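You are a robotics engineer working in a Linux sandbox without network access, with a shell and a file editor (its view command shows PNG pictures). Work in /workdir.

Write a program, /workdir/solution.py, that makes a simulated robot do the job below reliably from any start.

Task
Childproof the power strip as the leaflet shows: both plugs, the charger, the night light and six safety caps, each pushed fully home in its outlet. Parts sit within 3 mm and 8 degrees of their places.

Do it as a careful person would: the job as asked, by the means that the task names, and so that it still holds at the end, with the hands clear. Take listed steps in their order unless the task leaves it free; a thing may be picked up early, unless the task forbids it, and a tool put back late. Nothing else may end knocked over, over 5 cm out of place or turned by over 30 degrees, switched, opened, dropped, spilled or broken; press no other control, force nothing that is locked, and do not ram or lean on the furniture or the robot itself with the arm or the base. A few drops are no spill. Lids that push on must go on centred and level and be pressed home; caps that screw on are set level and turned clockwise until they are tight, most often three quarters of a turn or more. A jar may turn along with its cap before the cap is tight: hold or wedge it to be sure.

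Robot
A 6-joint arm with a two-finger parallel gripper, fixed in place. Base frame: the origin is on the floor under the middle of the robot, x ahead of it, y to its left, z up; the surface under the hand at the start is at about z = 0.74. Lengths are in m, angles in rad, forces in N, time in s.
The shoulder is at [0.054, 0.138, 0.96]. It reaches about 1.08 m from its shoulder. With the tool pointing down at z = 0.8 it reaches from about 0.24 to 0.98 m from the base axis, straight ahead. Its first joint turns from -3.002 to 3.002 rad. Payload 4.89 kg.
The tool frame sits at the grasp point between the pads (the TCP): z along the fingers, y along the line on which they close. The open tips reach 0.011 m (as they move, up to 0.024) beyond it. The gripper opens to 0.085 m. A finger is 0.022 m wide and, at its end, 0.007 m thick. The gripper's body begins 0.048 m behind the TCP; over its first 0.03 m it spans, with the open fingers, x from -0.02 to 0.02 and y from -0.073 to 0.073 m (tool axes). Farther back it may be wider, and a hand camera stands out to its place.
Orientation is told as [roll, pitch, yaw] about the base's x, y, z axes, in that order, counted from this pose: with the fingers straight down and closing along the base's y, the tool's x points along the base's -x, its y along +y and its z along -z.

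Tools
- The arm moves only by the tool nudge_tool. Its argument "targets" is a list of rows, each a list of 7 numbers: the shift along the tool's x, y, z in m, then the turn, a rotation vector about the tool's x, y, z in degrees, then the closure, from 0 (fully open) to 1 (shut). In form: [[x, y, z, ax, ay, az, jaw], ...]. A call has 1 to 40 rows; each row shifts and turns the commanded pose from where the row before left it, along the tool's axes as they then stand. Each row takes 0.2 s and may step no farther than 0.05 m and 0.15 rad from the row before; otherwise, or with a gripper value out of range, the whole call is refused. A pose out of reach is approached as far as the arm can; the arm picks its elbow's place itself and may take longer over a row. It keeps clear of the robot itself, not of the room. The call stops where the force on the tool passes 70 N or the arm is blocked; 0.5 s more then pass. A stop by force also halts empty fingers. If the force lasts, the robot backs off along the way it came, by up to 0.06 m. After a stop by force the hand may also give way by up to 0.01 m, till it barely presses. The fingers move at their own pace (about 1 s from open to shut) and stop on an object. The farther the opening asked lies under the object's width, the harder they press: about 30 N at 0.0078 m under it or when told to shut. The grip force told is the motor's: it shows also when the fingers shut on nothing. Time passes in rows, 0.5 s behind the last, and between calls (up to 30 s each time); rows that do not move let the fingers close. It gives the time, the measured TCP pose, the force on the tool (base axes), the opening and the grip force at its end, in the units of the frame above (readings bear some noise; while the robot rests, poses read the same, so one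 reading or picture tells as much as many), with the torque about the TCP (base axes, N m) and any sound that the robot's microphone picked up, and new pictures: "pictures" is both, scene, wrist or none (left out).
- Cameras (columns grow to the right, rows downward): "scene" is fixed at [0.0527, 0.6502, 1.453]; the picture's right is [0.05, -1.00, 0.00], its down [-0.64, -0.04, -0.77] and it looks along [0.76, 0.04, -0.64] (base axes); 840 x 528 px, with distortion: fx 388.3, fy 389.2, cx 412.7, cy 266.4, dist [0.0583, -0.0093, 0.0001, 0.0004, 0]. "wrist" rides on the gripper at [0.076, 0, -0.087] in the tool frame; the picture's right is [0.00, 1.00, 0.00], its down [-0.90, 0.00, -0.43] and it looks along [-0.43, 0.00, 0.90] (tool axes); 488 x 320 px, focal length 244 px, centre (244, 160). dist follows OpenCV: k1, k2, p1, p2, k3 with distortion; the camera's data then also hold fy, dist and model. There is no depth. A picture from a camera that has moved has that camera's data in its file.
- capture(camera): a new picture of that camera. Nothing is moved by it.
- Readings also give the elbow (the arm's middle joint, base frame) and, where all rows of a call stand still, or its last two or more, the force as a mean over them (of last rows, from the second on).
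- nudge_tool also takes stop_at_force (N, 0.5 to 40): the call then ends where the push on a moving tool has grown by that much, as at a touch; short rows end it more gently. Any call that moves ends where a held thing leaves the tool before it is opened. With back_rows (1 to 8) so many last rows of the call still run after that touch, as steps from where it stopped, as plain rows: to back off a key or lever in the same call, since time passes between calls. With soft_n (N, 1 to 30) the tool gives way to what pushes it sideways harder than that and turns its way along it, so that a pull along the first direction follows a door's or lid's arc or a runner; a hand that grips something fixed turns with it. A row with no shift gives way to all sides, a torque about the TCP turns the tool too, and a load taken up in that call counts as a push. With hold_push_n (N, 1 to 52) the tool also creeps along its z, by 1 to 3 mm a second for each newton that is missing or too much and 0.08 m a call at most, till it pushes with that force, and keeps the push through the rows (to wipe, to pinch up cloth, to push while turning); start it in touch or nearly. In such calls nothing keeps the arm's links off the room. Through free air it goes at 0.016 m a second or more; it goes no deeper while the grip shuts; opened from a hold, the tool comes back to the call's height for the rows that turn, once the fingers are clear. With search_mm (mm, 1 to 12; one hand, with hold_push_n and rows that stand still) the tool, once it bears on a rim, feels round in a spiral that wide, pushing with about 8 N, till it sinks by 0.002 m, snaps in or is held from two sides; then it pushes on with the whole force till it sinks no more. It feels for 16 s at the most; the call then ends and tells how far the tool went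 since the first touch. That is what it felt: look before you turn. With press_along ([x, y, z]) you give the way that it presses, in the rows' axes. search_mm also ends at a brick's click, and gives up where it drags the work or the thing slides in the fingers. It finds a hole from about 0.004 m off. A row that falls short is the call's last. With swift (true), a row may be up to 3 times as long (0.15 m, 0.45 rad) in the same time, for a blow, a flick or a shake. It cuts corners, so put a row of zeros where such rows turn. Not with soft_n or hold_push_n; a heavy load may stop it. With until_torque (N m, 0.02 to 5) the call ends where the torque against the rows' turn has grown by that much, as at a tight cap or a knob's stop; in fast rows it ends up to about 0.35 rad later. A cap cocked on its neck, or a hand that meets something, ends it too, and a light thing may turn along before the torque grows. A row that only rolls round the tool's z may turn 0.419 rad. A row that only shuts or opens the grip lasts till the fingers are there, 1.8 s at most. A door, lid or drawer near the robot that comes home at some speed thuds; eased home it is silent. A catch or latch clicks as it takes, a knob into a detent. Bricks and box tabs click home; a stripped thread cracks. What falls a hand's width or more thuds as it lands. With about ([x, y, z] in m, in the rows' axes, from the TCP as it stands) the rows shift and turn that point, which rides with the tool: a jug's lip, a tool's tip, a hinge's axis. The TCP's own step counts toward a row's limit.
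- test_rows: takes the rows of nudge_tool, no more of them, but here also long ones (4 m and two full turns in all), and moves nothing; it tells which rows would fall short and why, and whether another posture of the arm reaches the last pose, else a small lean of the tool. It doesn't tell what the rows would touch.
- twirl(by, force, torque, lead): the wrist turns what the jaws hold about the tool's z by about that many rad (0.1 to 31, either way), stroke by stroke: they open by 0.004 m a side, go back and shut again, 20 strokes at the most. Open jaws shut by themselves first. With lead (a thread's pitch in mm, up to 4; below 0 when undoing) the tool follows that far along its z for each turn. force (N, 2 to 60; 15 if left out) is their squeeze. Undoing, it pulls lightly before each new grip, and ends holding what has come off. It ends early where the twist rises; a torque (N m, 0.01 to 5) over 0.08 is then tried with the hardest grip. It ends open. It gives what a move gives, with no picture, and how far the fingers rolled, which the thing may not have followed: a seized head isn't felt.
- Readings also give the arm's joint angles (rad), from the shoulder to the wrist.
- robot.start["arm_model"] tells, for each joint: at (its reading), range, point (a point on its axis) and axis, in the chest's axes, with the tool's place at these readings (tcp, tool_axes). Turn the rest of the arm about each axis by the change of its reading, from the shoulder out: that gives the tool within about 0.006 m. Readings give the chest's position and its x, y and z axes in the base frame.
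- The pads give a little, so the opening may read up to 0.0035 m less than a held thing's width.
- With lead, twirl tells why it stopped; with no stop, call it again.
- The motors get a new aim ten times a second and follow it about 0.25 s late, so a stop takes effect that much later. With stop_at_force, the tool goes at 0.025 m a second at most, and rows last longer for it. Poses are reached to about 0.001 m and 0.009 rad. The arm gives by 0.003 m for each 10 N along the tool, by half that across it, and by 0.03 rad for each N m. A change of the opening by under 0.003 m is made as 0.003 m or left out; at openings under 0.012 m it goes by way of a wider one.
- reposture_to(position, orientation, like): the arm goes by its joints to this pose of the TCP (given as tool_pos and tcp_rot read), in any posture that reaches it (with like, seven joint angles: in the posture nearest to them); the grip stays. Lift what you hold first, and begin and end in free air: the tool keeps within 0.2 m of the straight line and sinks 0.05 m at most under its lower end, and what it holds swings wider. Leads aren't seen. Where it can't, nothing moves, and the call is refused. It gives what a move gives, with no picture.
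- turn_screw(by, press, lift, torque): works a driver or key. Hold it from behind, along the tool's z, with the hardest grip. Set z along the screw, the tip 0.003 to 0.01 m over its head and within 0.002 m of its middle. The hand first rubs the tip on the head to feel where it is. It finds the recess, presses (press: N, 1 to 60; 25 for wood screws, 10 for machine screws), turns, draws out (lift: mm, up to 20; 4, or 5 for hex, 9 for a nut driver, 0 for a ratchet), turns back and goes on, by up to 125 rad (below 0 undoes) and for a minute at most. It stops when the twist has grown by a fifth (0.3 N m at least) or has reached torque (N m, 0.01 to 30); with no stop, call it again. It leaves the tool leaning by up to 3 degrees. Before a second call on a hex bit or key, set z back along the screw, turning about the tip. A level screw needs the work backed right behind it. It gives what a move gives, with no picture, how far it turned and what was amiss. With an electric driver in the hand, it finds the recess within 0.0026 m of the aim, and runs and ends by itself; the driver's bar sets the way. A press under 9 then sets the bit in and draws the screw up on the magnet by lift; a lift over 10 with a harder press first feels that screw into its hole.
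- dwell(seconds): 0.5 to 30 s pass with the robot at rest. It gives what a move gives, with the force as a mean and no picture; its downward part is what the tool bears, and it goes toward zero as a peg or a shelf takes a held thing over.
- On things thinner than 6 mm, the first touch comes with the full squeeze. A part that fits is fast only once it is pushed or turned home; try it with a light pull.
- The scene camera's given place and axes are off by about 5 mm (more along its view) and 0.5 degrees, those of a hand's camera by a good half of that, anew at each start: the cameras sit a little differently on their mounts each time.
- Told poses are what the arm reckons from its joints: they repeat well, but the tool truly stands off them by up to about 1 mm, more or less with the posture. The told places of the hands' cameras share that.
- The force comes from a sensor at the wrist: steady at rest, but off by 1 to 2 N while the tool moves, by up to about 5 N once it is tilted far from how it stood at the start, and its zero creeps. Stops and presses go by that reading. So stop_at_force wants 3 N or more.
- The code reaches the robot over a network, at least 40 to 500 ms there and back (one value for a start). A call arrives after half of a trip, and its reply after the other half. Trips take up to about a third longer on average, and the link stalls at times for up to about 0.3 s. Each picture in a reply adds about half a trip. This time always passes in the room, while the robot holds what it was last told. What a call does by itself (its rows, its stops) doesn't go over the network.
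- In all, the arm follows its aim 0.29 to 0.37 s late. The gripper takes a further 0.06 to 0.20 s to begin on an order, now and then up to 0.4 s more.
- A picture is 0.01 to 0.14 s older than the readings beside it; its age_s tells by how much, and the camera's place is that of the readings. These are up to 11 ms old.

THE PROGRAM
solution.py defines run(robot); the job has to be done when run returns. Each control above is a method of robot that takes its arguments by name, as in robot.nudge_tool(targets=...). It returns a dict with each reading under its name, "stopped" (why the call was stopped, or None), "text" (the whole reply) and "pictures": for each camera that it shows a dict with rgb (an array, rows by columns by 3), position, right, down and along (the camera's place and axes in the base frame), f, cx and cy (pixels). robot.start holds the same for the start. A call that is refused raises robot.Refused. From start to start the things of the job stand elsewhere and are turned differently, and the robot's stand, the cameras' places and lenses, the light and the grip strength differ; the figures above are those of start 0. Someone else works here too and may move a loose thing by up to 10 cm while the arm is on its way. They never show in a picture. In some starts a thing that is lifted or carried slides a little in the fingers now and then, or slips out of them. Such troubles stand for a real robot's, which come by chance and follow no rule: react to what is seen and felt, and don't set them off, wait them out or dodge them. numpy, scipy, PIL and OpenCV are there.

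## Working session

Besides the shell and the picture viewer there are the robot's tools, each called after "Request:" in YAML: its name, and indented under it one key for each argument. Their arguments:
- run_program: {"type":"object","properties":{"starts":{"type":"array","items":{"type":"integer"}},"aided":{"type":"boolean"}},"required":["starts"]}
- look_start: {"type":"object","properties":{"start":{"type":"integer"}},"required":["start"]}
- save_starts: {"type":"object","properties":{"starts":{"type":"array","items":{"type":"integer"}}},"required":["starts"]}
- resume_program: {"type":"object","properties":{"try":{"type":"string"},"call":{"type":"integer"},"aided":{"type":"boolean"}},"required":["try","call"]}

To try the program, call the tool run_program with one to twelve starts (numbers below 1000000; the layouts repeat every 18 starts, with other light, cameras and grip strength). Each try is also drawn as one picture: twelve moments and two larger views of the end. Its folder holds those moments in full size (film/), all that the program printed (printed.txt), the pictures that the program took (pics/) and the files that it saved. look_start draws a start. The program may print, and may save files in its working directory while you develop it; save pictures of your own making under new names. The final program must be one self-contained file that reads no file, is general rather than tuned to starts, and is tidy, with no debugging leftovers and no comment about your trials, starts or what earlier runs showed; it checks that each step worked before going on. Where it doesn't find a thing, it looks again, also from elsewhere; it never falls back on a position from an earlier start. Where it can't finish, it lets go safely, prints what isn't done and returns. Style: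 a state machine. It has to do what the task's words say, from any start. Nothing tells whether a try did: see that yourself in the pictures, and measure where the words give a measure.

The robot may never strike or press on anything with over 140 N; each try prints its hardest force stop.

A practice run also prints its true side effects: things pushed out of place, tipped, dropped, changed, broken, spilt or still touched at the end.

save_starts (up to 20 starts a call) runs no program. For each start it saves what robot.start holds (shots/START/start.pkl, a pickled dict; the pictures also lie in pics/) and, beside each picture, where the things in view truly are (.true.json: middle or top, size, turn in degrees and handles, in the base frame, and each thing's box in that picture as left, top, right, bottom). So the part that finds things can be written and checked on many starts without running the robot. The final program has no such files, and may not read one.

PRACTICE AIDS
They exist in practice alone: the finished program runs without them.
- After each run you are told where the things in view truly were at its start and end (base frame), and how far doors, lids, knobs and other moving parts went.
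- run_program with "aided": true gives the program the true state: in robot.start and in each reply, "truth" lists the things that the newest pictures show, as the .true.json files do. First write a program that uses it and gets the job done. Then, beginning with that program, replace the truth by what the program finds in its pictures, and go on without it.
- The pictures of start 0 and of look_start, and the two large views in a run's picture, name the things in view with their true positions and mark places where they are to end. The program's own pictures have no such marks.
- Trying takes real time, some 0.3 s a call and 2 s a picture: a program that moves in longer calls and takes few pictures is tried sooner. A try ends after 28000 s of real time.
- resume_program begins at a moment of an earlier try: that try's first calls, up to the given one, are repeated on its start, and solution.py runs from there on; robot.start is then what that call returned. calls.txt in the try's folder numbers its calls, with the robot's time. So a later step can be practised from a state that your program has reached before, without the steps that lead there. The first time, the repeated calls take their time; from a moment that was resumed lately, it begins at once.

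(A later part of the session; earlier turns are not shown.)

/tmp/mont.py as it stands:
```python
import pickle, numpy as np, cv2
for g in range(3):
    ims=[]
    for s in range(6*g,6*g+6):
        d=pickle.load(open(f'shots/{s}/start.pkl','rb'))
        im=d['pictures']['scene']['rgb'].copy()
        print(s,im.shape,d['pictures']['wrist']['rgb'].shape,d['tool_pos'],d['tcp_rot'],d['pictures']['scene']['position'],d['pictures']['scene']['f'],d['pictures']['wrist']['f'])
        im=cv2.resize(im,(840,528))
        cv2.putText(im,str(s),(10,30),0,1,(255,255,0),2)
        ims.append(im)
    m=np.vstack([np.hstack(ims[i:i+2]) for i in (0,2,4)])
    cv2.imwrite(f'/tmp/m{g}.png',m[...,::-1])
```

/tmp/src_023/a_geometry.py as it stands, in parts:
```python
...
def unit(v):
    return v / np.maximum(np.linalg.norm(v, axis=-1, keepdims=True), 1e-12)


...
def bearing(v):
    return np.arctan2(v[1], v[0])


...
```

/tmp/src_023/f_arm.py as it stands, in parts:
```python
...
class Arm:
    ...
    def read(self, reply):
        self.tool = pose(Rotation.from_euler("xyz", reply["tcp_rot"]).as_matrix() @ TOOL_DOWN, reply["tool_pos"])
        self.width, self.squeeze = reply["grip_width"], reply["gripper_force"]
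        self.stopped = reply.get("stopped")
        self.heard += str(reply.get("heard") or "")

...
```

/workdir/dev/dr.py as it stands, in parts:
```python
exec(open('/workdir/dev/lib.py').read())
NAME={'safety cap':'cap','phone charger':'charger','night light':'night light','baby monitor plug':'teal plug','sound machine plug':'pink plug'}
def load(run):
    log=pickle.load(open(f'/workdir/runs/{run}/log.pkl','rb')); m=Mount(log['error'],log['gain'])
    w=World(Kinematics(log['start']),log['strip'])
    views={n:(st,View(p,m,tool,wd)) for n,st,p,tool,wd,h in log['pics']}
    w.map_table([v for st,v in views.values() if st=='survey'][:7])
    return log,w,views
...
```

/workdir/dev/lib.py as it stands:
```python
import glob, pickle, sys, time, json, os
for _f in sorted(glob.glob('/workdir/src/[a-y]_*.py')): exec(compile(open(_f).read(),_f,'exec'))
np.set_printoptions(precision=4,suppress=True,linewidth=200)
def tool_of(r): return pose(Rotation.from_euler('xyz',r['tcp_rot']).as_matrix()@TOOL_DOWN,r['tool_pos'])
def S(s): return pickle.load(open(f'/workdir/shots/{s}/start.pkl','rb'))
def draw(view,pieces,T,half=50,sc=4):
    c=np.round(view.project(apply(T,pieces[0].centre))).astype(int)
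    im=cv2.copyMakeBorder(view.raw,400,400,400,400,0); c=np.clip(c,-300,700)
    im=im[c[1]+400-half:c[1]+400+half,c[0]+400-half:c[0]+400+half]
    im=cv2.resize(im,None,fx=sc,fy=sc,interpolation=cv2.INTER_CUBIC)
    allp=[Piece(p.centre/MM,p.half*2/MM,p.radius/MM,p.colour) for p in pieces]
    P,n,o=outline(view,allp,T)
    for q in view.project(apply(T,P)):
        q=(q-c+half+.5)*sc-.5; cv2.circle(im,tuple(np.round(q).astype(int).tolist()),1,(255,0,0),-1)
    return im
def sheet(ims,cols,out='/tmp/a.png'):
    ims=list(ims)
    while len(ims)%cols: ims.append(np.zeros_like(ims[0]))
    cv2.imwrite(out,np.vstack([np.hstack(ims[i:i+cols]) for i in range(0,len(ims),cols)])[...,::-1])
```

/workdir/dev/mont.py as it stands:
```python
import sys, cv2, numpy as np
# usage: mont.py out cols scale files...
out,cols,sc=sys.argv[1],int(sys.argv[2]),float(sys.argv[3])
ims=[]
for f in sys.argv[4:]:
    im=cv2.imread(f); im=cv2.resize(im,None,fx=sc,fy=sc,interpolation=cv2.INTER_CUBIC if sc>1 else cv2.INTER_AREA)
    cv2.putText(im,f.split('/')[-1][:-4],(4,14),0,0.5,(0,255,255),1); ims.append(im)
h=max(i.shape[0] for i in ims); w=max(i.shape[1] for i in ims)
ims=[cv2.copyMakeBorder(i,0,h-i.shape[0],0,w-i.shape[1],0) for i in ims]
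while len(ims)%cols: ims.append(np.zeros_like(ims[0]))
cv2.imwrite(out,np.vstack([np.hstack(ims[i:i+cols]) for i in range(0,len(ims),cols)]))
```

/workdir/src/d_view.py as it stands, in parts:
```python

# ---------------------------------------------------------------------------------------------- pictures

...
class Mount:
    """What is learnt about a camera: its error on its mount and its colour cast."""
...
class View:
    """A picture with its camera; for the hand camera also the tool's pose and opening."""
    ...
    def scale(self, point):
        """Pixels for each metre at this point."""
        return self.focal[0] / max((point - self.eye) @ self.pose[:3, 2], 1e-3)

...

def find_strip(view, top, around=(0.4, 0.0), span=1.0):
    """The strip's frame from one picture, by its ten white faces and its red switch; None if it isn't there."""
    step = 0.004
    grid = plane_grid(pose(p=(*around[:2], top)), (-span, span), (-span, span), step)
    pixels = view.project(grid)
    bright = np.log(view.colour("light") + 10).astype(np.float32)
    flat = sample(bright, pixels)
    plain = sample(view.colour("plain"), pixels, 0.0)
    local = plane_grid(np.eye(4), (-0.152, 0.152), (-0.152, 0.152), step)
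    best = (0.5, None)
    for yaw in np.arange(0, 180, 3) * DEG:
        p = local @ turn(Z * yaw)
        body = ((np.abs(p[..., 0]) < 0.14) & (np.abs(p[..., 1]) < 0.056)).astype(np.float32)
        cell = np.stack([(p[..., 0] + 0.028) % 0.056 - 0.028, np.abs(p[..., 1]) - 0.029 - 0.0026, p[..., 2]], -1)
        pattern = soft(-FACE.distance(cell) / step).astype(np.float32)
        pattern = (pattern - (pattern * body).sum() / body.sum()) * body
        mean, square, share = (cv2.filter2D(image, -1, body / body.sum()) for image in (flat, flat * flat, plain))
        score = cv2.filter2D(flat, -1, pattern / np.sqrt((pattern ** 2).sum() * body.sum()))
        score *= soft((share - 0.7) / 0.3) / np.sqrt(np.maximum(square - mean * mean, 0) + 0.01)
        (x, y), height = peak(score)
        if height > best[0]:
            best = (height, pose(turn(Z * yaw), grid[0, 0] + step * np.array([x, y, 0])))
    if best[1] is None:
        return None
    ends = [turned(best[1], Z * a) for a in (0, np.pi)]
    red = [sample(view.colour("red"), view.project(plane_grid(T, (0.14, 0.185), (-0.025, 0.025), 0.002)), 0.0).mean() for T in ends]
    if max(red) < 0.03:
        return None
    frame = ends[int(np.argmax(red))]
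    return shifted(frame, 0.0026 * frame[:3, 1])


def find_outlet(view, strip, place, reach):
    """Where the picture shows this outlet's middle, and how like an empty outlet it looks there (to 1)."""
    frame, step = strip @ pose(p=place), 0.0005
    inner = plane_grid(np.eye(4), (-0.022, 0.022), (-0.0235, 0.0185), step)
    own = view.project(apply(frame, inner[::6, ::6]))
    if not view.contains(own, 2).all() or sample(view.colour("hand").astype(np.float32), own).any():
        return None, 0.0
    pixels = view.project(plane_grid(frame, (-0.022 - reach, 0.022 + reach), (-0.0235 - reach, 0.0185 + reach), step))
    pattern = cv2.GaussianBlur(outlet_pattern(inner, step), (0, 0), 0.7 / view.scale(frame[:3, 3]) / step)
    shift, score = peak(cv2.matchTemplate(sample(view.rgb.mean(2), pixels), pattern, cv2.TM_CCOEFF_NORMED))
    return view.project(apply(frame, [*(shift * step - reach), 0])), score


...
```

Request:
save_starts:
  starts: [57,68,100,101,102,103,104,105,106,107,108,109,110,111,112,113,114,115,116,117]

```text
shots/57: start.pkl, pics/000_scene.true.json, pics/000_wrist.true.json
shots/68: start.pkl, pics/000_scene.true.json, pics/000_wrist.true.json
shots/100: start.pkl, pics/000_scene.true.json, pics/000_wrist.true.json
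shots/101: start.pkl, pics/000_scene.true.json, pics/000_wrist.true.json
shots/102: start.pkl, pics/000_scene.true.json, pics/000_wrist.true.json
shots/103: start.pkl, pics/000_scene.true.json, pics/000_wrist.true.json
shots/104: start.pkl, pics/000_scene.true.json, pics/000_wrist.true.json
shots/105: start.pkl, pics/000_scene.true.json, pics/000_wrist.true.json
shots/106: start.pkl, pics/000_scene.true.json, pics/000_wrist.true.json
shots/107: start.pkl, pics/000_scene.true.json, pics/000_wrist.true.json
shots/108: start.pkl, pics/000_scene.true.json, pics/000_wrist.true.json
shots/109: start.pkl, pics/000_scene.true.json, pics/000_wrist.true.json
shots/110: start.pkl, pics/000_scene.true.json, pics/000_wrist.true.json
shots/111: start.pkl, pics/000_scene.true.json, pics/000_wrist.true.json
shots/112: start.pkl, pics/000_scene.true.json, pics/000_wrist.true.json
shots/113: start.pkl, pics/000_scene.true.json, pics/000_wrist.true.json
shots/114: start.pkl, pics/000_scene.true.json, pics/000_wrist.true.json
shots/115: start.pkl, pics/000_scene.true.json, pics/000_wrist.true.json
shots/116: start.pkl, pics/000_scene.true.json, pics/000_wrist.true.json
shots/117: start.pkl, pics/000_scene.true.json, pics/000_wrist.true.json
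```

```bash
cd /workdir && python3 dev/mont.py /tmp/a.png 2 1 shots/57/pics/000_scene.png shots/68/pics/000_scene.png runs/029_start57/pics/003_wrist.png runs/029_start68/pics/003_wrist.png && cat shots/57/pics/000_scene.true.json | head -c 1500
```

```text
{"time_s": 0.0, "things": [{"name": "safety cap", "centre": [0.483, 0.42, 0.755], "size": [0.034, 0.03, 0.03], "yaw": 107.0, "tilt": 0, "foot_top_z": [0.74, 0.77], "box": [191, 291, 208, 300]}, {"name": "safety cap", "centre": [0.895, 0.493, 0.755], "size": [0.034, 0.03, 0.03], "yaw": 149.0, "tilt": 0, "foot_top_z": [0.74, 0.77], "box": [270, 226, 280, 235]}, {"name": "safety cap", "centre": [0.804, 0.582, 0.755], "size": [0.034, 0.03, 0.03], "yaw": -49.0, "tilt": 0, "foot_top_z": [0.74, 0.77], "box": [237, 233, 247, 241]}, {"name": "safety cap", "centre": [0.451, 0.63, 0.755], "size": [0.034, 0.03, 0.03], "yaw": 29.0, "tilt": 0, "foot_top_z": [0.74, 0.77], "box": [136, 279, 151, 290]}, {"name": "safety cap", "centre": [0.684, 0.413, 0.755], "size": [0.034, 0.03, 0.03], "yaw": -138.0, "tilt": 0, "foot_top_z": [0.74, 0.77], "box": [247, 257, 256, 266]}, {"name": "safety cap", "centre": [0.669, 0.621, 0.755], "size": [0.034, 0.03, 0.03], "yaw": 138.0, "tilt": 0, "foot_top_z": [0.74, 0.77], "box": [200, 247, 211, 254]}, {"name": "phone charger", "centre": [0.928, 0.207, 0.754], "size": [0.034, 0.028, 0.05], "yaw": -45.0, "tilt": 90, "foot_top_z": [0.74, 0.768], "box": [331, 237, 342, 248]}, {"name": "night light", "centre": [0.858, 0.129, 0.758], "size": [0.04, 0.036, 0.062], "yaw": -82.0, "tilt": 90, "foot_top_z": [0.74, 0.776], "box": [335, 247, 349, 262]}, {"name": "baby monitor plug", "centre": [0.726, 0.655, 0.749], "size": [0.026, 0.018, 0.056], "yaw": -98.0, "tilt": 90, "
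```

View /tmp/a.png

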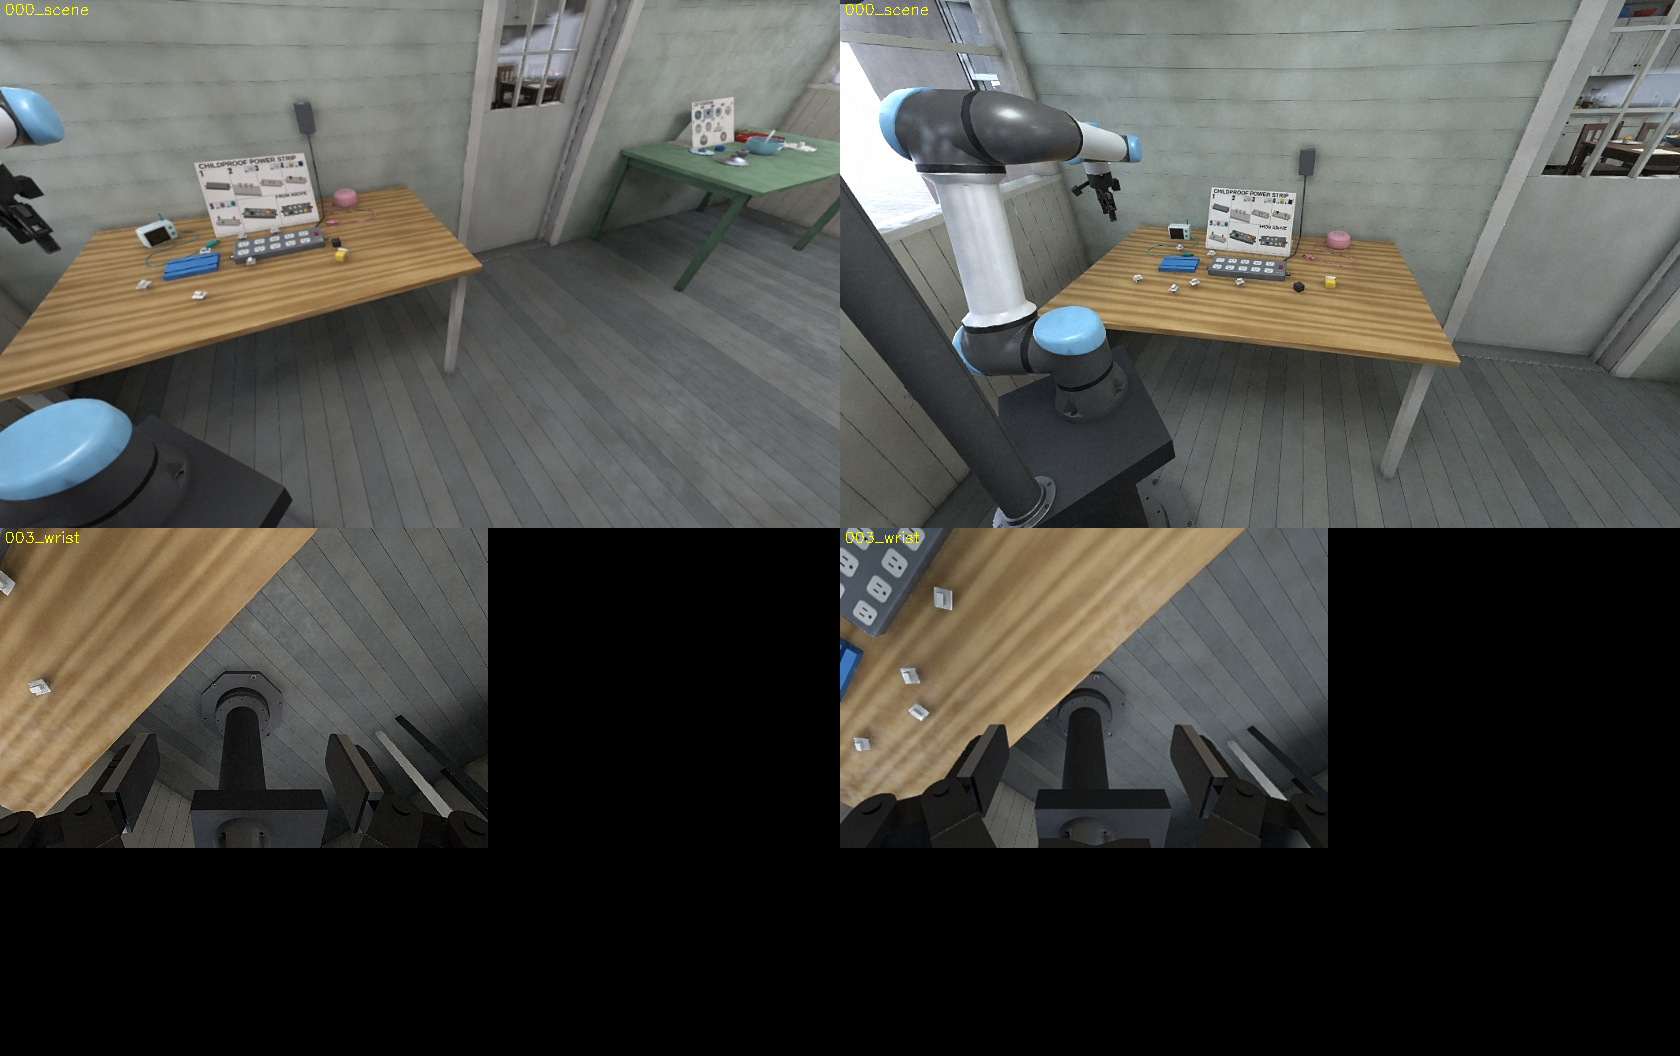

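```bash
cd /workdir && cat > dev/fs.py <<'EOF'
exec(open('/workdir/dev/lib.py').read())
import inspect
src=open('/workdir/src/d_view.py').read()
a=src.index('def find_strip'); b=src.index('def find_outlet')
code=src[a:b].replace("    if best[1] is None:\n        return None","    DBG['score']=best[0]; DBG['T']=best[1]\n    if best[1] is None:\n        return None").replace("    if max(red) < 0.03","    DBG['red']=red\n    if max(red) < 0.03").replace("best = (0.5, None)","best = (0.0, None)")
DBG={}
exec(code)
starts=[int(x) for x in sys.argv[1:]] or sorted(int(d) for d in os.listdir('/workdir/shots'))
for s in starts:
    st=S(s); v=View(st['pictures']['scene'],Mount()); DBG.clear()
    T=find_strip(v,0.772)
    tr=[t for t in json.load(open(f'/workdir/shots/{s}/pics/000_scene.true.json'))['things'] if 'strip' in t['name']]
    c=np.array(tr[0]['centre'])
    print(s,'score %.2f'%DBG['score'],'red',np.round(DBG.get('red',[0,0]),3),'off',(DBG['T'][:2,3]-c[:2]).round(3),'yaw',None if T is None else round(np.degrees(bearing(T[:3,0]))),'px/m %.0f'%v.scale(c),'elev %.0f'%np.degrees(np.arcsin(-unit(c-v.eye)[2])))
EOF
time python3 dev/fs.py
```

```text
Traceback (most recent call last):
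  File "/workdir/dev/fs.py", line 13, in <module>
    c=np.array(tr[0]['centre'])
               ~~^^^
IndexError: list index out of range

real	0m2.688s
user	0m2.758s
sys	0m0.052s
```

```bash
cd /workdir && python3 -c "
import json
for t in json.load(open('shots/57/pics/000_scene.true.json'))['things']: print(t['name'],t.get('centre'),t.get('size'),t.get('yaw'))
print(json.load(open('shots/57/pics/000_scene.true.json')).keys())
"; ls shots
```

```text
safety cap [0.483, 0.42, 0.755] [0.034, 0.03, 0.03] 107.0
safety cap [0.895, 0.493, 0.755] [0.034, 0.03, 0.03] 149.0
safety cap [0.804, 0.582, 0.755] [0.034, 0.03, 0.03] -49.0
safety cap [0.451, 0.63, 0.755] [0.034, 0.03, 0.03] 29.0
safety cap [0.684, 0.413, 0.755] [0.034, 0.03, 0.03] -138.0
safety cap [0.669, 0.621, 0.755] [0.034, 0.03, 0.03] 138.0
phone charger [0.928, 0.207, 0.754] [0.034, 0.028, 0.05] -45.0
night light [0.858, 0.129, 0.758] [0.04, 0.036, 0.062] -82.0
baby monitor plug [0.726, 0.655, 0.749] [0.026, 0.018, 0.056] -98.0
sound machine plug [1.058, 0.32, 0.749] [0.026, 0.018, 0.056] 39.0
dict_keys(['time_s', 'things'])
0
1
10
100
101
102
103
104
105
106
107
108
109
11
110
111
112
113
114
115
116
117
12
13
14
15
16
17
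18
2
20
25
3
39
4
5
57
6
68
7
8
9
```

```bash
cd /workdir && cat > dev/strips.py <<'EOF'
import glob,pickle,numpy as np
out={}
for f in sorted(glob.glob('/workdir/runs/02[0-9]_start*/log.pkl'))+sorted(glob.glob('/workdir/runs/01[6-9]_start*/log.pkl')):
    s=int(f.split('start')[1].split('/')[0])
    if s%18 in out: continue
    l=pickle.load(open(f,'rb'))
    if l.get('strip') is not None: out[s%18]=l['strip']
pickle.dump(out,open('/workdir/dev/strips.pkl','wb'))
for k in sorted(out): print(k,out[k][:3,3].round(3),np.degrees(np.arctan2(out[k][1,0],out[k][0,0])).round(1))
EOF
python3 dev/strips.py
sed -i "s#^    tr=.*##; s#    c=np.array(tr.*#    c=pickle.load(open('/workdir/dev/strips.pkl','rb'))[s%18][:3,3]#" dev/fs.py; time python3 dev/fs.py
```

```text
0 [0.737 0.48  0.771] -44.9
1 [0.631 0.444 0.772] -44.9
2 [0.737 0.48  0.772] -45.0
3 [0.808 0.41  0.772] -45.0
4 [0.807 0.409 0.772] -45.0
5 [0.63  0.442 0.772] -45.0
6 [0.667 0.48  0.772] -45.0
7 [0.736 0.339 0.771] -44.9
8 [0.737 0.48  0.772] -45.0
9 [0.737 0.479 0.772] -45.0
10 [0.701 0.373 0.772] -44.9
11 [0.667 0.409 0.772] -45.0
12 [0.666 0.479 0.772] -45.0
13 [0.772 0.444 0.772] -45.0
14 [0.737 0.338 0.772] -45.0
15 [0.631 0.444 0.772] -45.1
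16 [0.667 0.479 0.772] -45.0
17 [0.702 0.303 0.773] -45.0
0 score 0.89 red [0.    0.153] off [-0.001  0.004] yaw -45 px/m 407 elev 44
1 score 0.83 red [0.    0.182] off [-0.009  0.004] yaw -45 px/m 457 elev 49
2 score 0.88 red [0.    0.177] off [-0.004  0.004] yaw -45 px/m 499 elev 44
3 score 0.87 red [0.    0.106] off [-0.013 -0.011] yaw -45 px/m 354 elev 41
4 score 0.84 red [0.    0.181] off [-0.001  0.   ] yaw -45 px/m 471 elev 39
5 score 0.85 red [0.    0.197] off [-0.     0.002] yaw -45 px/m 465 elev 65
6 score 0.83 red [0.    0.113] off [0.004 0.01 ] yaw -45 px/m 322 elev 32
7 score 0.85 red [0.    0.123] off [-0.003  0.002] yaw -45 px/m 336 elev 42
8 score 0.84 red [0.   0.12] off [ 0.002 -0.006] yaw -45 px/m 367 elev 36
9 score 0.82 red [0.    0.109] off [0.011 0.014] yaw -45 px/m 305 elev 24
10 score 0.87 red [0.    0.194] off [-0.001  0.006] yaw -45 px/m 577 elev 43
11 score 0.84 red [0.   0.18] off [-0.015  0.011] yaw -45 px/m 547 elev 62
12 score 0.85 red [0.    0.165] off [-0.006  0.003] yaw -45 px/m 451 elev 57
13 score 0.88 red [0.    0.184] off [-0.    -0.001] yaw -45 px/m 503 elev 58
14 score 0.89 red [0.    0.176] off [-0.001 -0.005] yaw -45 px/m 425 elev 56
15 score 0.84 red [0.    0.167] off [0.006 0.004] yaw -45 px/m 372 elev 48
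16 score 0.85 red [0.    0.145] off [-0.     0.004] yaw -45 px/m 350 elev 32
17 score 0.85 red [0.    0.191] off [-0.003 -0.02 ] yaw -45 px/m 455 elev 43
18 score 0.83 red [0.    0.174] off [-0.019 -0.025] yaw -45 px/m 275 elev 30
20 score 0.87 red [0.    0.184] off [-0.012  0.004] yaw -45 px/m 496 elev 64
25 score 0.85 red [0.    0.109] off [-0.006  0.006] yaw -45 px/m 346 elev 42
39 score 0.88 red [0.    0.176] off [-0.008 -0.004] yaw -45 px/m 385 elev 47
57 score 0.79 red [0.    0.012] off [0.009 0.03 ] yaw None px/m 246 elev 30
68 score 0.77 red [0.   0.02] off [0.01 0.02] yaw None px/m 227 elev 30
100 score 0.87 red [0.    0.146] off [-0.005 -0.016] yaw -45 px/m 367 elev 34
101 score 0.86 red [0.    0.165] off [-0.009 -0.002] yaw -45 px/m 426 elev 53
102 score 0.88 red [0.    0.194] off [-0.009 -0.008] yaw -45 px/m 512 elev 59
103 score 0.80 red [0.    0.097] off [-0.007  0.006] yaw -45 px/m 359 elev 23
104 score 0.87 red [0.    0.136] off [ 0.002 -0.006] yaw -45 px/m 371 elev 30
105 score 0.84 red [0.    0.141] off [-0.009 -0.006] yaw -45 px/m 422 elev 49
106 score 0.84 red [0.    0.155] off [-0.002  0.006] yaw -45 px/m 353 elev 34
107 score 0.81 red [0.    0.201] off [ 0.    -0.001] yaw -45 px/m 513 elev 49
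108 score 0.88 red [0.    0.161] off [-0.011 -0.001] yaw -45 px/m 442 elev 44
109 score 0.83 red [0.    0.172] off [-0.002  0.003] yaw -45 px/m 387 elev 56
110 score 0.85 red [0.    0.165] off [0.001 0.007] yaw -45 px/m 396 elev 51
111 score 0.82 red [0.    0.083] off [0.006 0.002] yaw -45 px/m 296 elev 28
112 score 0.89 red [0.    0.176] off [-0.003 -0.   ] yaw -45 px/m 456 elev 48
113 score 0.87 red [0.    0.143] off [-0.007 -0.   ] yaw -45 px/m 454 elev 59
114 score 0.80 red [0.    0.024] off [0.007 0.007] yaw None px/m 270 elev 32
115 score 0.85 red [0.    0.141] off [0.001 0.004] yaw -45 px/m 356 elev 35
116 score 0.88 red [0.    0.173] off [ 0.002 -0.004] yaw -45 px/m 447 elev 36
117 score 0.83 red [0.    0.133] off [-0.007  0.01 ] yaw -45 px/m 308 elev 27
real	1m43.200s
user	1m43.137s
sys	0m0.260s
```

```bash
cd /workdir && cat src/a_geometry.py src/b_kin.py src/f_arm.py src/g_space.py
```

```text
"""Childproof a power strip as its leaflet shows.

The program is a state machine (class Job).  It finds the strip, calibrates the hand camera on the outlets
and then takes the parts in the leaflet's order: look, plan a grip, pick, turn upright, insert, press home,
check.  Lengths are in metres; a pose is a 4 x 4 matrix in the base frame.
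"""
import contextlib
import enum
import functools
import itertools
from dataclasses import dataclass, field, replace

import cv2
import numpy as np
from scipy.optimize import least_squares
from scipy.spatial.transform import Rotation

MM = 0.001
DEG = np.pi / 180
X, Y, Z = np.eye(3)
TOOL_DOWN = np.diag([-1.0, 1.0, -1.0])


# ---------------------------------------------------------------------------------------------- geometry

def unit(v):
    return v / np.maximum(np.linalg.norm(v, axis=-1, keepdims=True), 1e-12)


def turn(rotvec):
    return cv2.Rodrigues(np.asarray(rotvec, float))[0]


def rotvec(R):
    return Rotation.from_matrix(R[..., :3, :3]).as_rotvec()


def pose(R=np.eye(3), p=(0, 0, 0)):
    T = np.eye(4)
    T[:3, :3], T[:3, 3] = R, p
    return T


def inverse(T):
    return pose(T[:3, :3].T, -T[:3, :3].T @ T[:3, 3])


def apply(T, points):
    return np.asarray(points) @ T[:3, :3].T + T[:3, 3]


def shifted(T, by):
    return pose(T[:3, :3], T[:3, 3] + by)


def turned(T, vector, about=None):
    """T turned by a rotation vector in base axes about a point (its own origin by default)."""
    about = T[:3, 3] if about is None else np.asarray(about)
    R = turn(vector)
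    return pose(R @ T[:3, :3], about + R @ (T[:3, 3] - about))


def apart(A, B):
    """Distance and angle between two poses."""
    cosine = (np.sum(A[:3, :3] * B[:3, :3]) - 1) / 2
    return np.linalg.norm(A[:3, 3] - B[:3, 3]), np.arccos(np.clip(cosine, -1, 1))


def between(A, B, step=0.04, angle=0.13):
    """Poses along the straight way from A (left out) to B."""
    d, a = apart(A, B)
    n = max(1, int(np.ceil(max(d / step, a / angle))))
    w = rotvec(B[:3, :3] @ A[:3, :3].T)
    return [pose(turn(w * s) @ A[:3, :3], A[:3, 3] + s * (B[:3, 3] - A[:3, 3])) for s in np.arange(1, n + 1) / n]


def heading(angle):
    return np.array([np.cos(angle), np.sin(angle), 0.0])


def bearing(v):
    return np.arctan2(v[1], v[0])


def wrap(angle):
    return (angle + np.pi) % (2 * np.pi) - np.pi


def tool_axes(yaw, pitch=0.0, roll=0.0):
    return turn(Z * yaw) @ turn(Y * pitch) @ turn(X * roll) @ TOOL_DOWN


# -------------------------------------------------------------------------------------------- kinematics

class Kinematics:
    """Closed form for the six-joint arm with its elbow up, from the robot's own arm model."""

    def __init__(self, start):
        model = start["arm_model"]
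        joints = [0, 1, 3, 4, 5, 6]
        self.low, self.high = np.array(model["range"])[joints].T
        base, shoulder, elbow, wrist, bend, flange = np.array(model["point"])[joints]
        side = np.array(model["axis"][1])
        self.origin = np.array(start["chest position"]) + base
        self.upper = np.linalg.norm(np.cross(elbow - shoulder, side))
        self.fore = np.linalg.norm(np.cross(wrist - elbow, side))
        self.offset = (bend - base) @ side
        self.link = abs((flange - bend) @ np.array(model["axis"][5]))
        self.hand = (np.array(model["tcp"]) - bend) @ np.array(model["axis"][6])

    def frames(self, q):
        """For joint angles (n x 6): the arm plane's normal, elbow, wrist, the link's direction and the tool poses."""
        q = np.atleast_2d(q)
        c, s = np.cos(q[..., None]), np.sin(q[..., None])
        out, side = c[:, 0] * X + s[:, 0] * Y, c[:, 0] * Y - s[:, 0] * X
        a = (q[:, 1] + q[:, 2])[:, None]
        b = a - q[:, 3:4]
        elbow = self.origin + self.upper * (s[:, 1] * out + c[:, 1] * Z)
        wrist = elbow + self.fore * (np.sin(a) * out + np.cos(a) * Z)
        link = np.cos(b) * out - np.sin(b) * Z
        z = c[:, 4] * side - s[:, 4] * (np.cos(b) * Z + np.sin(b) * out)
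        x = -c[:, 5] * link - s[:, 5] * np.cross(z, link)
        T = np.tile(np.eye(4), (len(q), 1, 1))
        T[:, :3, 0], T[:, :3, 1], T[:, :3, 2] = x, np.cross(z, x), z
        T[:, :3, 3] = wrist + self.offset * side + self.link * link + self.hand * z
        return side, elbow, wrist, link, T

    def solve(self, T):
        """Joint angles for tool poses (n x 4 x 4), and the room left to the limits (below 0: out of reach)."""
        T = np.asarray(T).reshape(-1, 4, 4)
        x, z = T[:, :3, 0], T[:, :3, 2]
        w = T[:, :3, 3] - self.hand * z - self.origin
        radius = np.maximum(np.hypot(w[:, 0], w[:, 1]), self.offset + 1e-6)
        q0 = np.arctan2(w[:, 1], w[:, 0]) - np.arcsin(self.offset / radius)
        out = np.cos(q0)[:, None] * X + np.sin(q0)[:, None] * Y
        side = np.cross(Z, out)
        q4 = np.arccos(np.clip(np.sum(z * side, 1), -1, 1))
        b = np.arctan2(-np.sum(z * out, 1), -z[:, 2])
        link = np.cos(b)[:, None] * out - np.sin(b)[:, None] * Z
        q5 = np.arctan2(-np.sum(x * np.cross(z, link), 1), -np.sum(x * link, 1))
        wrist = w - self.link * link
        r, h = np.sum(wrist * out, 1), wrist[:, 2]
        span = np.hypot(r, h)
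        q2 = np.arccos(np.clip((span ** 2 - self.upper ** 2 - self.fore ** 2) / (2 * self.upper * self.fore), -1, 1))
        q1 = np.arctan2(r, h) - np.arctan2(self.fore * np.sin(q2), self.upper + self.fore * np.cos(q2))
        q = np.stack([q0, q1, q2, q1 + q2 - b, q4, q5], 1)
        room = np.minimum(q - self.low, self.high - q).min(1) - 0.03
        room = np.minimum(room, np.minimum(q4 - 0.35, 2.53 - q4))  # bent farther, the hand would meet the arm
        room = np.minimum(room, 5 * np.minimum(self.upper + self.fore - 0.006 - span, span - 0.25))
        return q, room


# ------------------------------------------------------------------------------------------------ the arm

class Trouble(Exception):
    """A step didn't go as planned."""


class NoWay(Trouble):
    """A move wasn't begun, for want of room or reach."""


class Arm:
    """The robot's controls in terms of poses."""
    OPEN = 0.085

    def __init__(self, robot):
        self.robot, self.mount = robot, Mount()
        self.heard, self.hold = "", None  # hold: the held part's pose in the tool frame
        self.read(robot.start)
        self.aim, self.opening = self.tool, self.OPEN

    def read(self, reply):
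        self.tool = pose(Rotation.from_euler("xyz", reply["tcp_rot"]).as_matrix() @ TOOL_DOWN, reply["tool_pos"])
        self.width, self.squeeze = reply["grip_width"], reply["gripper_force"]
        self.stopped = reply.get("stopped")
        self.heard += str(reply.get("heard") or "")

    def follow(self, poses, **options):
        """Go through these poses, or as far as the robot's own stops allow."""
        closure = float(np.clip(1 - self.opening / self.OPEN, 0, 1))
        for first in range(0, len(poses), 40):
            rows = []
            for T in poses[first:first + 40]:
                step = inverse(self.aim) @ T
                rows.append([*step[:3, 3].tolist(), *(rotvec(step) / DEG).tolist(), closure])
                self.aim = T
            try:
                self.read(self.robot.nudge_tool(targets=rows, **options))
            except self.robot.Refused as refusal:
                self.aim = self.tool
                raise Trouble(f"the robot refused a move: {refusal}")
            if self.stopped or "hold_push_n" in options:
                self.aim = self.tool
                return

    def travel(self, poses):
        """Go through these poses in free air and check that the arm got there."""
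        self.follow(poses)
        if "left the tool" in str(self.stopped) and self.hold is None:
            reached = int(np.argmin([np.dot(apart(self.tool, T), (1, 0.1)) for T in poses]))
            self.follow(between(self.aim, poses[reached]) + poses[reached + 1:])
        distance, angle = apart(self.tool, poses[-1])
        if self.stopped or distance > 0.01 or angle > 0.06:
            self.aim = self.tool
            raise Trouble(f"a move fell short: {self.stopped}")

    def shift(self, by, step=0.02):
        self.travel(between(self.aim, shifted(self.aim, by), step))

    def settle(self):
        """Take out what is left between the measured pose and the aim."""
        goal = self.aim
        for _ in range(2):
            shift, spin = goal[:3, 3] - self.tool[:3, 3], rotvec(goal @ inverse(self.tool))
            if np.abs(shift).max() < 0.00065 and np.abs(spin).max() < 0.006:
                return
            self.follow(between(goal, shifted(turned(goal, spin), shift)))
            self.aim = goal

    def feel_down(self, depth, force):
        """Go down until the hand meets something; tells whether it did."""
        self.follow(between(self.aim, shifted(self.aim, -Z * depth), 0.003), stop_at_force=force)
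        return bool(self.stopped)

    def push_down(self, force, rows, **options):
        self.follow([self.aim] * rows, hold_push_n=force, press_along=(-self.aim[2, :3]).tolist(), **options)

    def set_opening(self, opening):
        self.opening = opening
        self.follow([self.aim])

    def picture(self):
        return View(self.robot.capture(camera="wrist")["pictures"]["wrist"], self.mount, self.tool, self.width)

    def scene(self):
        return View(self.robot.capture(camera="scene")["pictures"]["scene"], Mount())


# ------------------------------------------------------------------------- free space, ways and viewpoints

CAMERA_PLACE, CAMERA_SIGHT = np.array([0.076, 0, -0.087]), unit(np.array([-0.33, 0, 0.944]))


class Space:
    """The table top and the solids on it, as they bear on the arm."""

    def __init__(self, kinematics, floor, solids):
        self.kinematics, self.floor = kinematics, floor
        self.solids = [(piece, inverse(T), apply(T, piece.centre), np.linalg.norm(piece.half)) for piece, T in solids]

    def distance(self, points, radii=0.0):
        """For groups of balls (n x m x 3): the least gap of each group to the solids, up to about 3 cm."""
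        radii = np.broadcast_to(radii, points.shape[:2])
        middle = points.mean(1)
        size = (np.linalg.norm(points - middle[:, None], axis=2) + radii).max(1)
        gap = np.full(len(points), 0.03)
        for piece, to_piece, *_ in self.solids:
            near = piece.distance(apply(to_piece, middle)) < size + 0.03
            if near.any():
                gap[near] = np.minimum(gap[near], (piece.distance(apply(to_piece, points[near])) - radii[near]).min(1))
        return gap

    def clearance(self, poses, width, load=None):
        """For tool poses: the room left to the arm's limits, and the gap round the arm (and the points of its load)."""
        poses = np.asarray(poses).reshape(-1, 4, 4)
        q, room = self.kinematics.solve(poses)
        gap = np.full(len(poses), -1.0)
        good = room > 0
        if good.any():
            T = poses[good]
            centres, radii = hand_balls(round(width, 3))
            if load is not None:
                centres, radii = np.vstack([centres, load]), np.r_[radii, np.zeros(len(load))]
            hand = centres @ T[:, :3, :3].transpose(0, 2, 1) + T[:, None, :3, 3]
            pads = centres[:, 2] > -0.04
            side, elbow, wrist, link, _ = self.kinematics.frames(q[good])
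            bend = wrist + self.kinematics.offset * side
            arm = np.stack([bend + self.kinematics.link * link, bend + 0.05 * link, bend - 0.02 * link, (bend + wrist) / 2,
                            wrist - 0.02 * side, 0.75 * wrist + 0.25 * elbow, 0.5 * (wrist + elbow)], 1)
            groups = [(hand[:, pads], radii[pads]), (hand[:, ~pads], radii[~pads]), (arm, 0.065)]
            gaps = [self.distance(p, r) for p, r in groups] + [(p[..., 2] - r).min(1) - self.floor for p, r in groups[1:]]
            low = (groups[0][0][..., 2] - groups[0][1]).min(1) - self.floor
            gap[good] = np.min(gaps + [np.where(low > -0.009, 0.03, low)], 0)
        return room, gap

    def passable(self, poses, width, load, margin):
        """Whether the arm can go through these poses; near their ends it may be as tight as it is there."""
        poses = np.array(poses)
        q, _ = self.kinematics.solve(poses)
        room, gap = self.clearance(poses, width, load)
        if room[1:].min() <= 0 or np.abs(np.diff(q, axis=0)).max() > 0.45:
            return False
        centres = hand_balls(round(width, 3))[0] if load is None else np.vstack([hand_balls(round(width, 3))[0], load])
        gap = np.minimum(gap, (poses[:, 2, :3] @ centres.T + poses[:, 2, 3:]).min(1) - self.floor)
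        along = np.r_[0, np.cumsum(np.linalg.norm(np.diff(poses[:, :3, 3], axis=0), axis=1))]
        need = np.minimum(margin, np.minimum(gap[0] + 0.1 * along, gap[-1] + 0.1 * (along[-1] - along)) - 0.002)
        return bool(np.all(gap[1:] >= need[1:]))

    def swing(self, A, B, straight, pace):
        """Poses from A (left out) to B with the joints turning evenly; if straight, the TCP keeps to the line."""
        q = self.kinematics.solve([A, B])[0]
        count = int(max(np.abs(q[1] - q[0]).max() / (0.14 * pace), apart(A, B)[0] / (0.045 * pace))) + 1
        while True:
            s = np.linspace(0, 1, count + 1)[:, None]
            poses = self.kinematics.frames(q[0] + s * (q[1] - q[0]))[-1]
            if straight:
                poses[:, :3, 3] = A[:3, 3] + s * (B[:3, 3] - A[:3, 3])
            poses[0], poses[-1] = A, B
            steps = np.array([apart(a, b) for a, b in zip(poses, poses[1:])])
            excess = (steps / [0.045 * pace, 0.14 * pace]).max()
            if excess <= 1:
                return list(poses[1:])
            if count > 400:
                return None
            count = int(count * min(excess, 1.5)) + 1

    def over(self, T, height):
        """A pose above T, at least this high, drawn in toward the robot as far as the reach demands."""
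        up = shifted(T, Z * max(0.0, height - T[2, 3]))
        inward = -heading(bearing(T[:3, 3] - self.kinematics.origin))
        options = [shifted(up, inward * d) for d in np.arange(0, 0.3, 0.01)]
        return options[int(np.argmax(self.kinematics.solve(options)[1] > 0.01))]

    def way(self, A, B, width, load=None):
        """A clear way for the tool from A to B, as low as will do; None if there is none."""
        pace = 1.0 if load is None else 0.6
        heights = self.floor + np.array([0, 0.08, 0.11, 0.15, 0.2, 0.27, 0.35])
        for margin, height, straight in itertools.product((0.02, 0.008), heights, (True, False)):
            a, b = self.over(A, height), self.over(B, height)
            middle = self.swing(a, b, straight, pace)
            if middle is None:
                continue
            rise = between(A, a, 0.04 * pace) if apart(A, a)[0] > 0.001 else []
            fall = between(b, B, 0.03 * pace) if apart(B, b)[0] > 0.001 else []
            poses = rise + middle + fall + ([] if fall else [B])
            fine = [A] + [T for pair in zip([A] + poses, poses) for T in between(*pair, 0.012, 0.08)]
            if self.passable(fine, width, load, margin):
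                return poses
        return None

    def viewpoints(self, target, distance, here, cost, margin=0.015):
        """Tool poses from which the hand camera sees the target, the best first; cost rates the directions to it."""
        axes = np.array([tool_axes(yaw * DEG, pitch * DEG, roll * DEG) for yaw in range(-180, 180, 15)
                         for pitch in range(-40, 61, 10) for roll in (-30, 0, 30)])
        sight = axes @ CAMERA_SIGHT
        poses = np.tile(np.eye(4), (len(axes), 1, 1))
        poses[:, :3, :3], poses[:, :3, 3] = axes, target - distance * sight - axes @ CAMERA_PLACE
        room, gap = self.clearance(poses, Arm.OPEN)
        rays = target - np.linspace(0.035, distance, 10)[:, None] * sight[:, None]
        hidden = np.clip(0.015 - self.distance(rays), 0, 0.03) * 100
        travel = np.abs(self.kinematics.solve(poses)[0] - self.kinematics.solve(here)[0]).max(1)
        total = cost(sight, axes) + hidden + 0.15 * travel + 0.3 * np.abs(axes[:, 2, 1]) + 3 * np.clip(0.1 - room, 0, 1)
        usable = (room > 0.02) & (gap > margin) & (poses[:, 2, 3] > self.floor + 0.06)
        return [poses[i] for i in np.argsort(total) if usable[i]]
```

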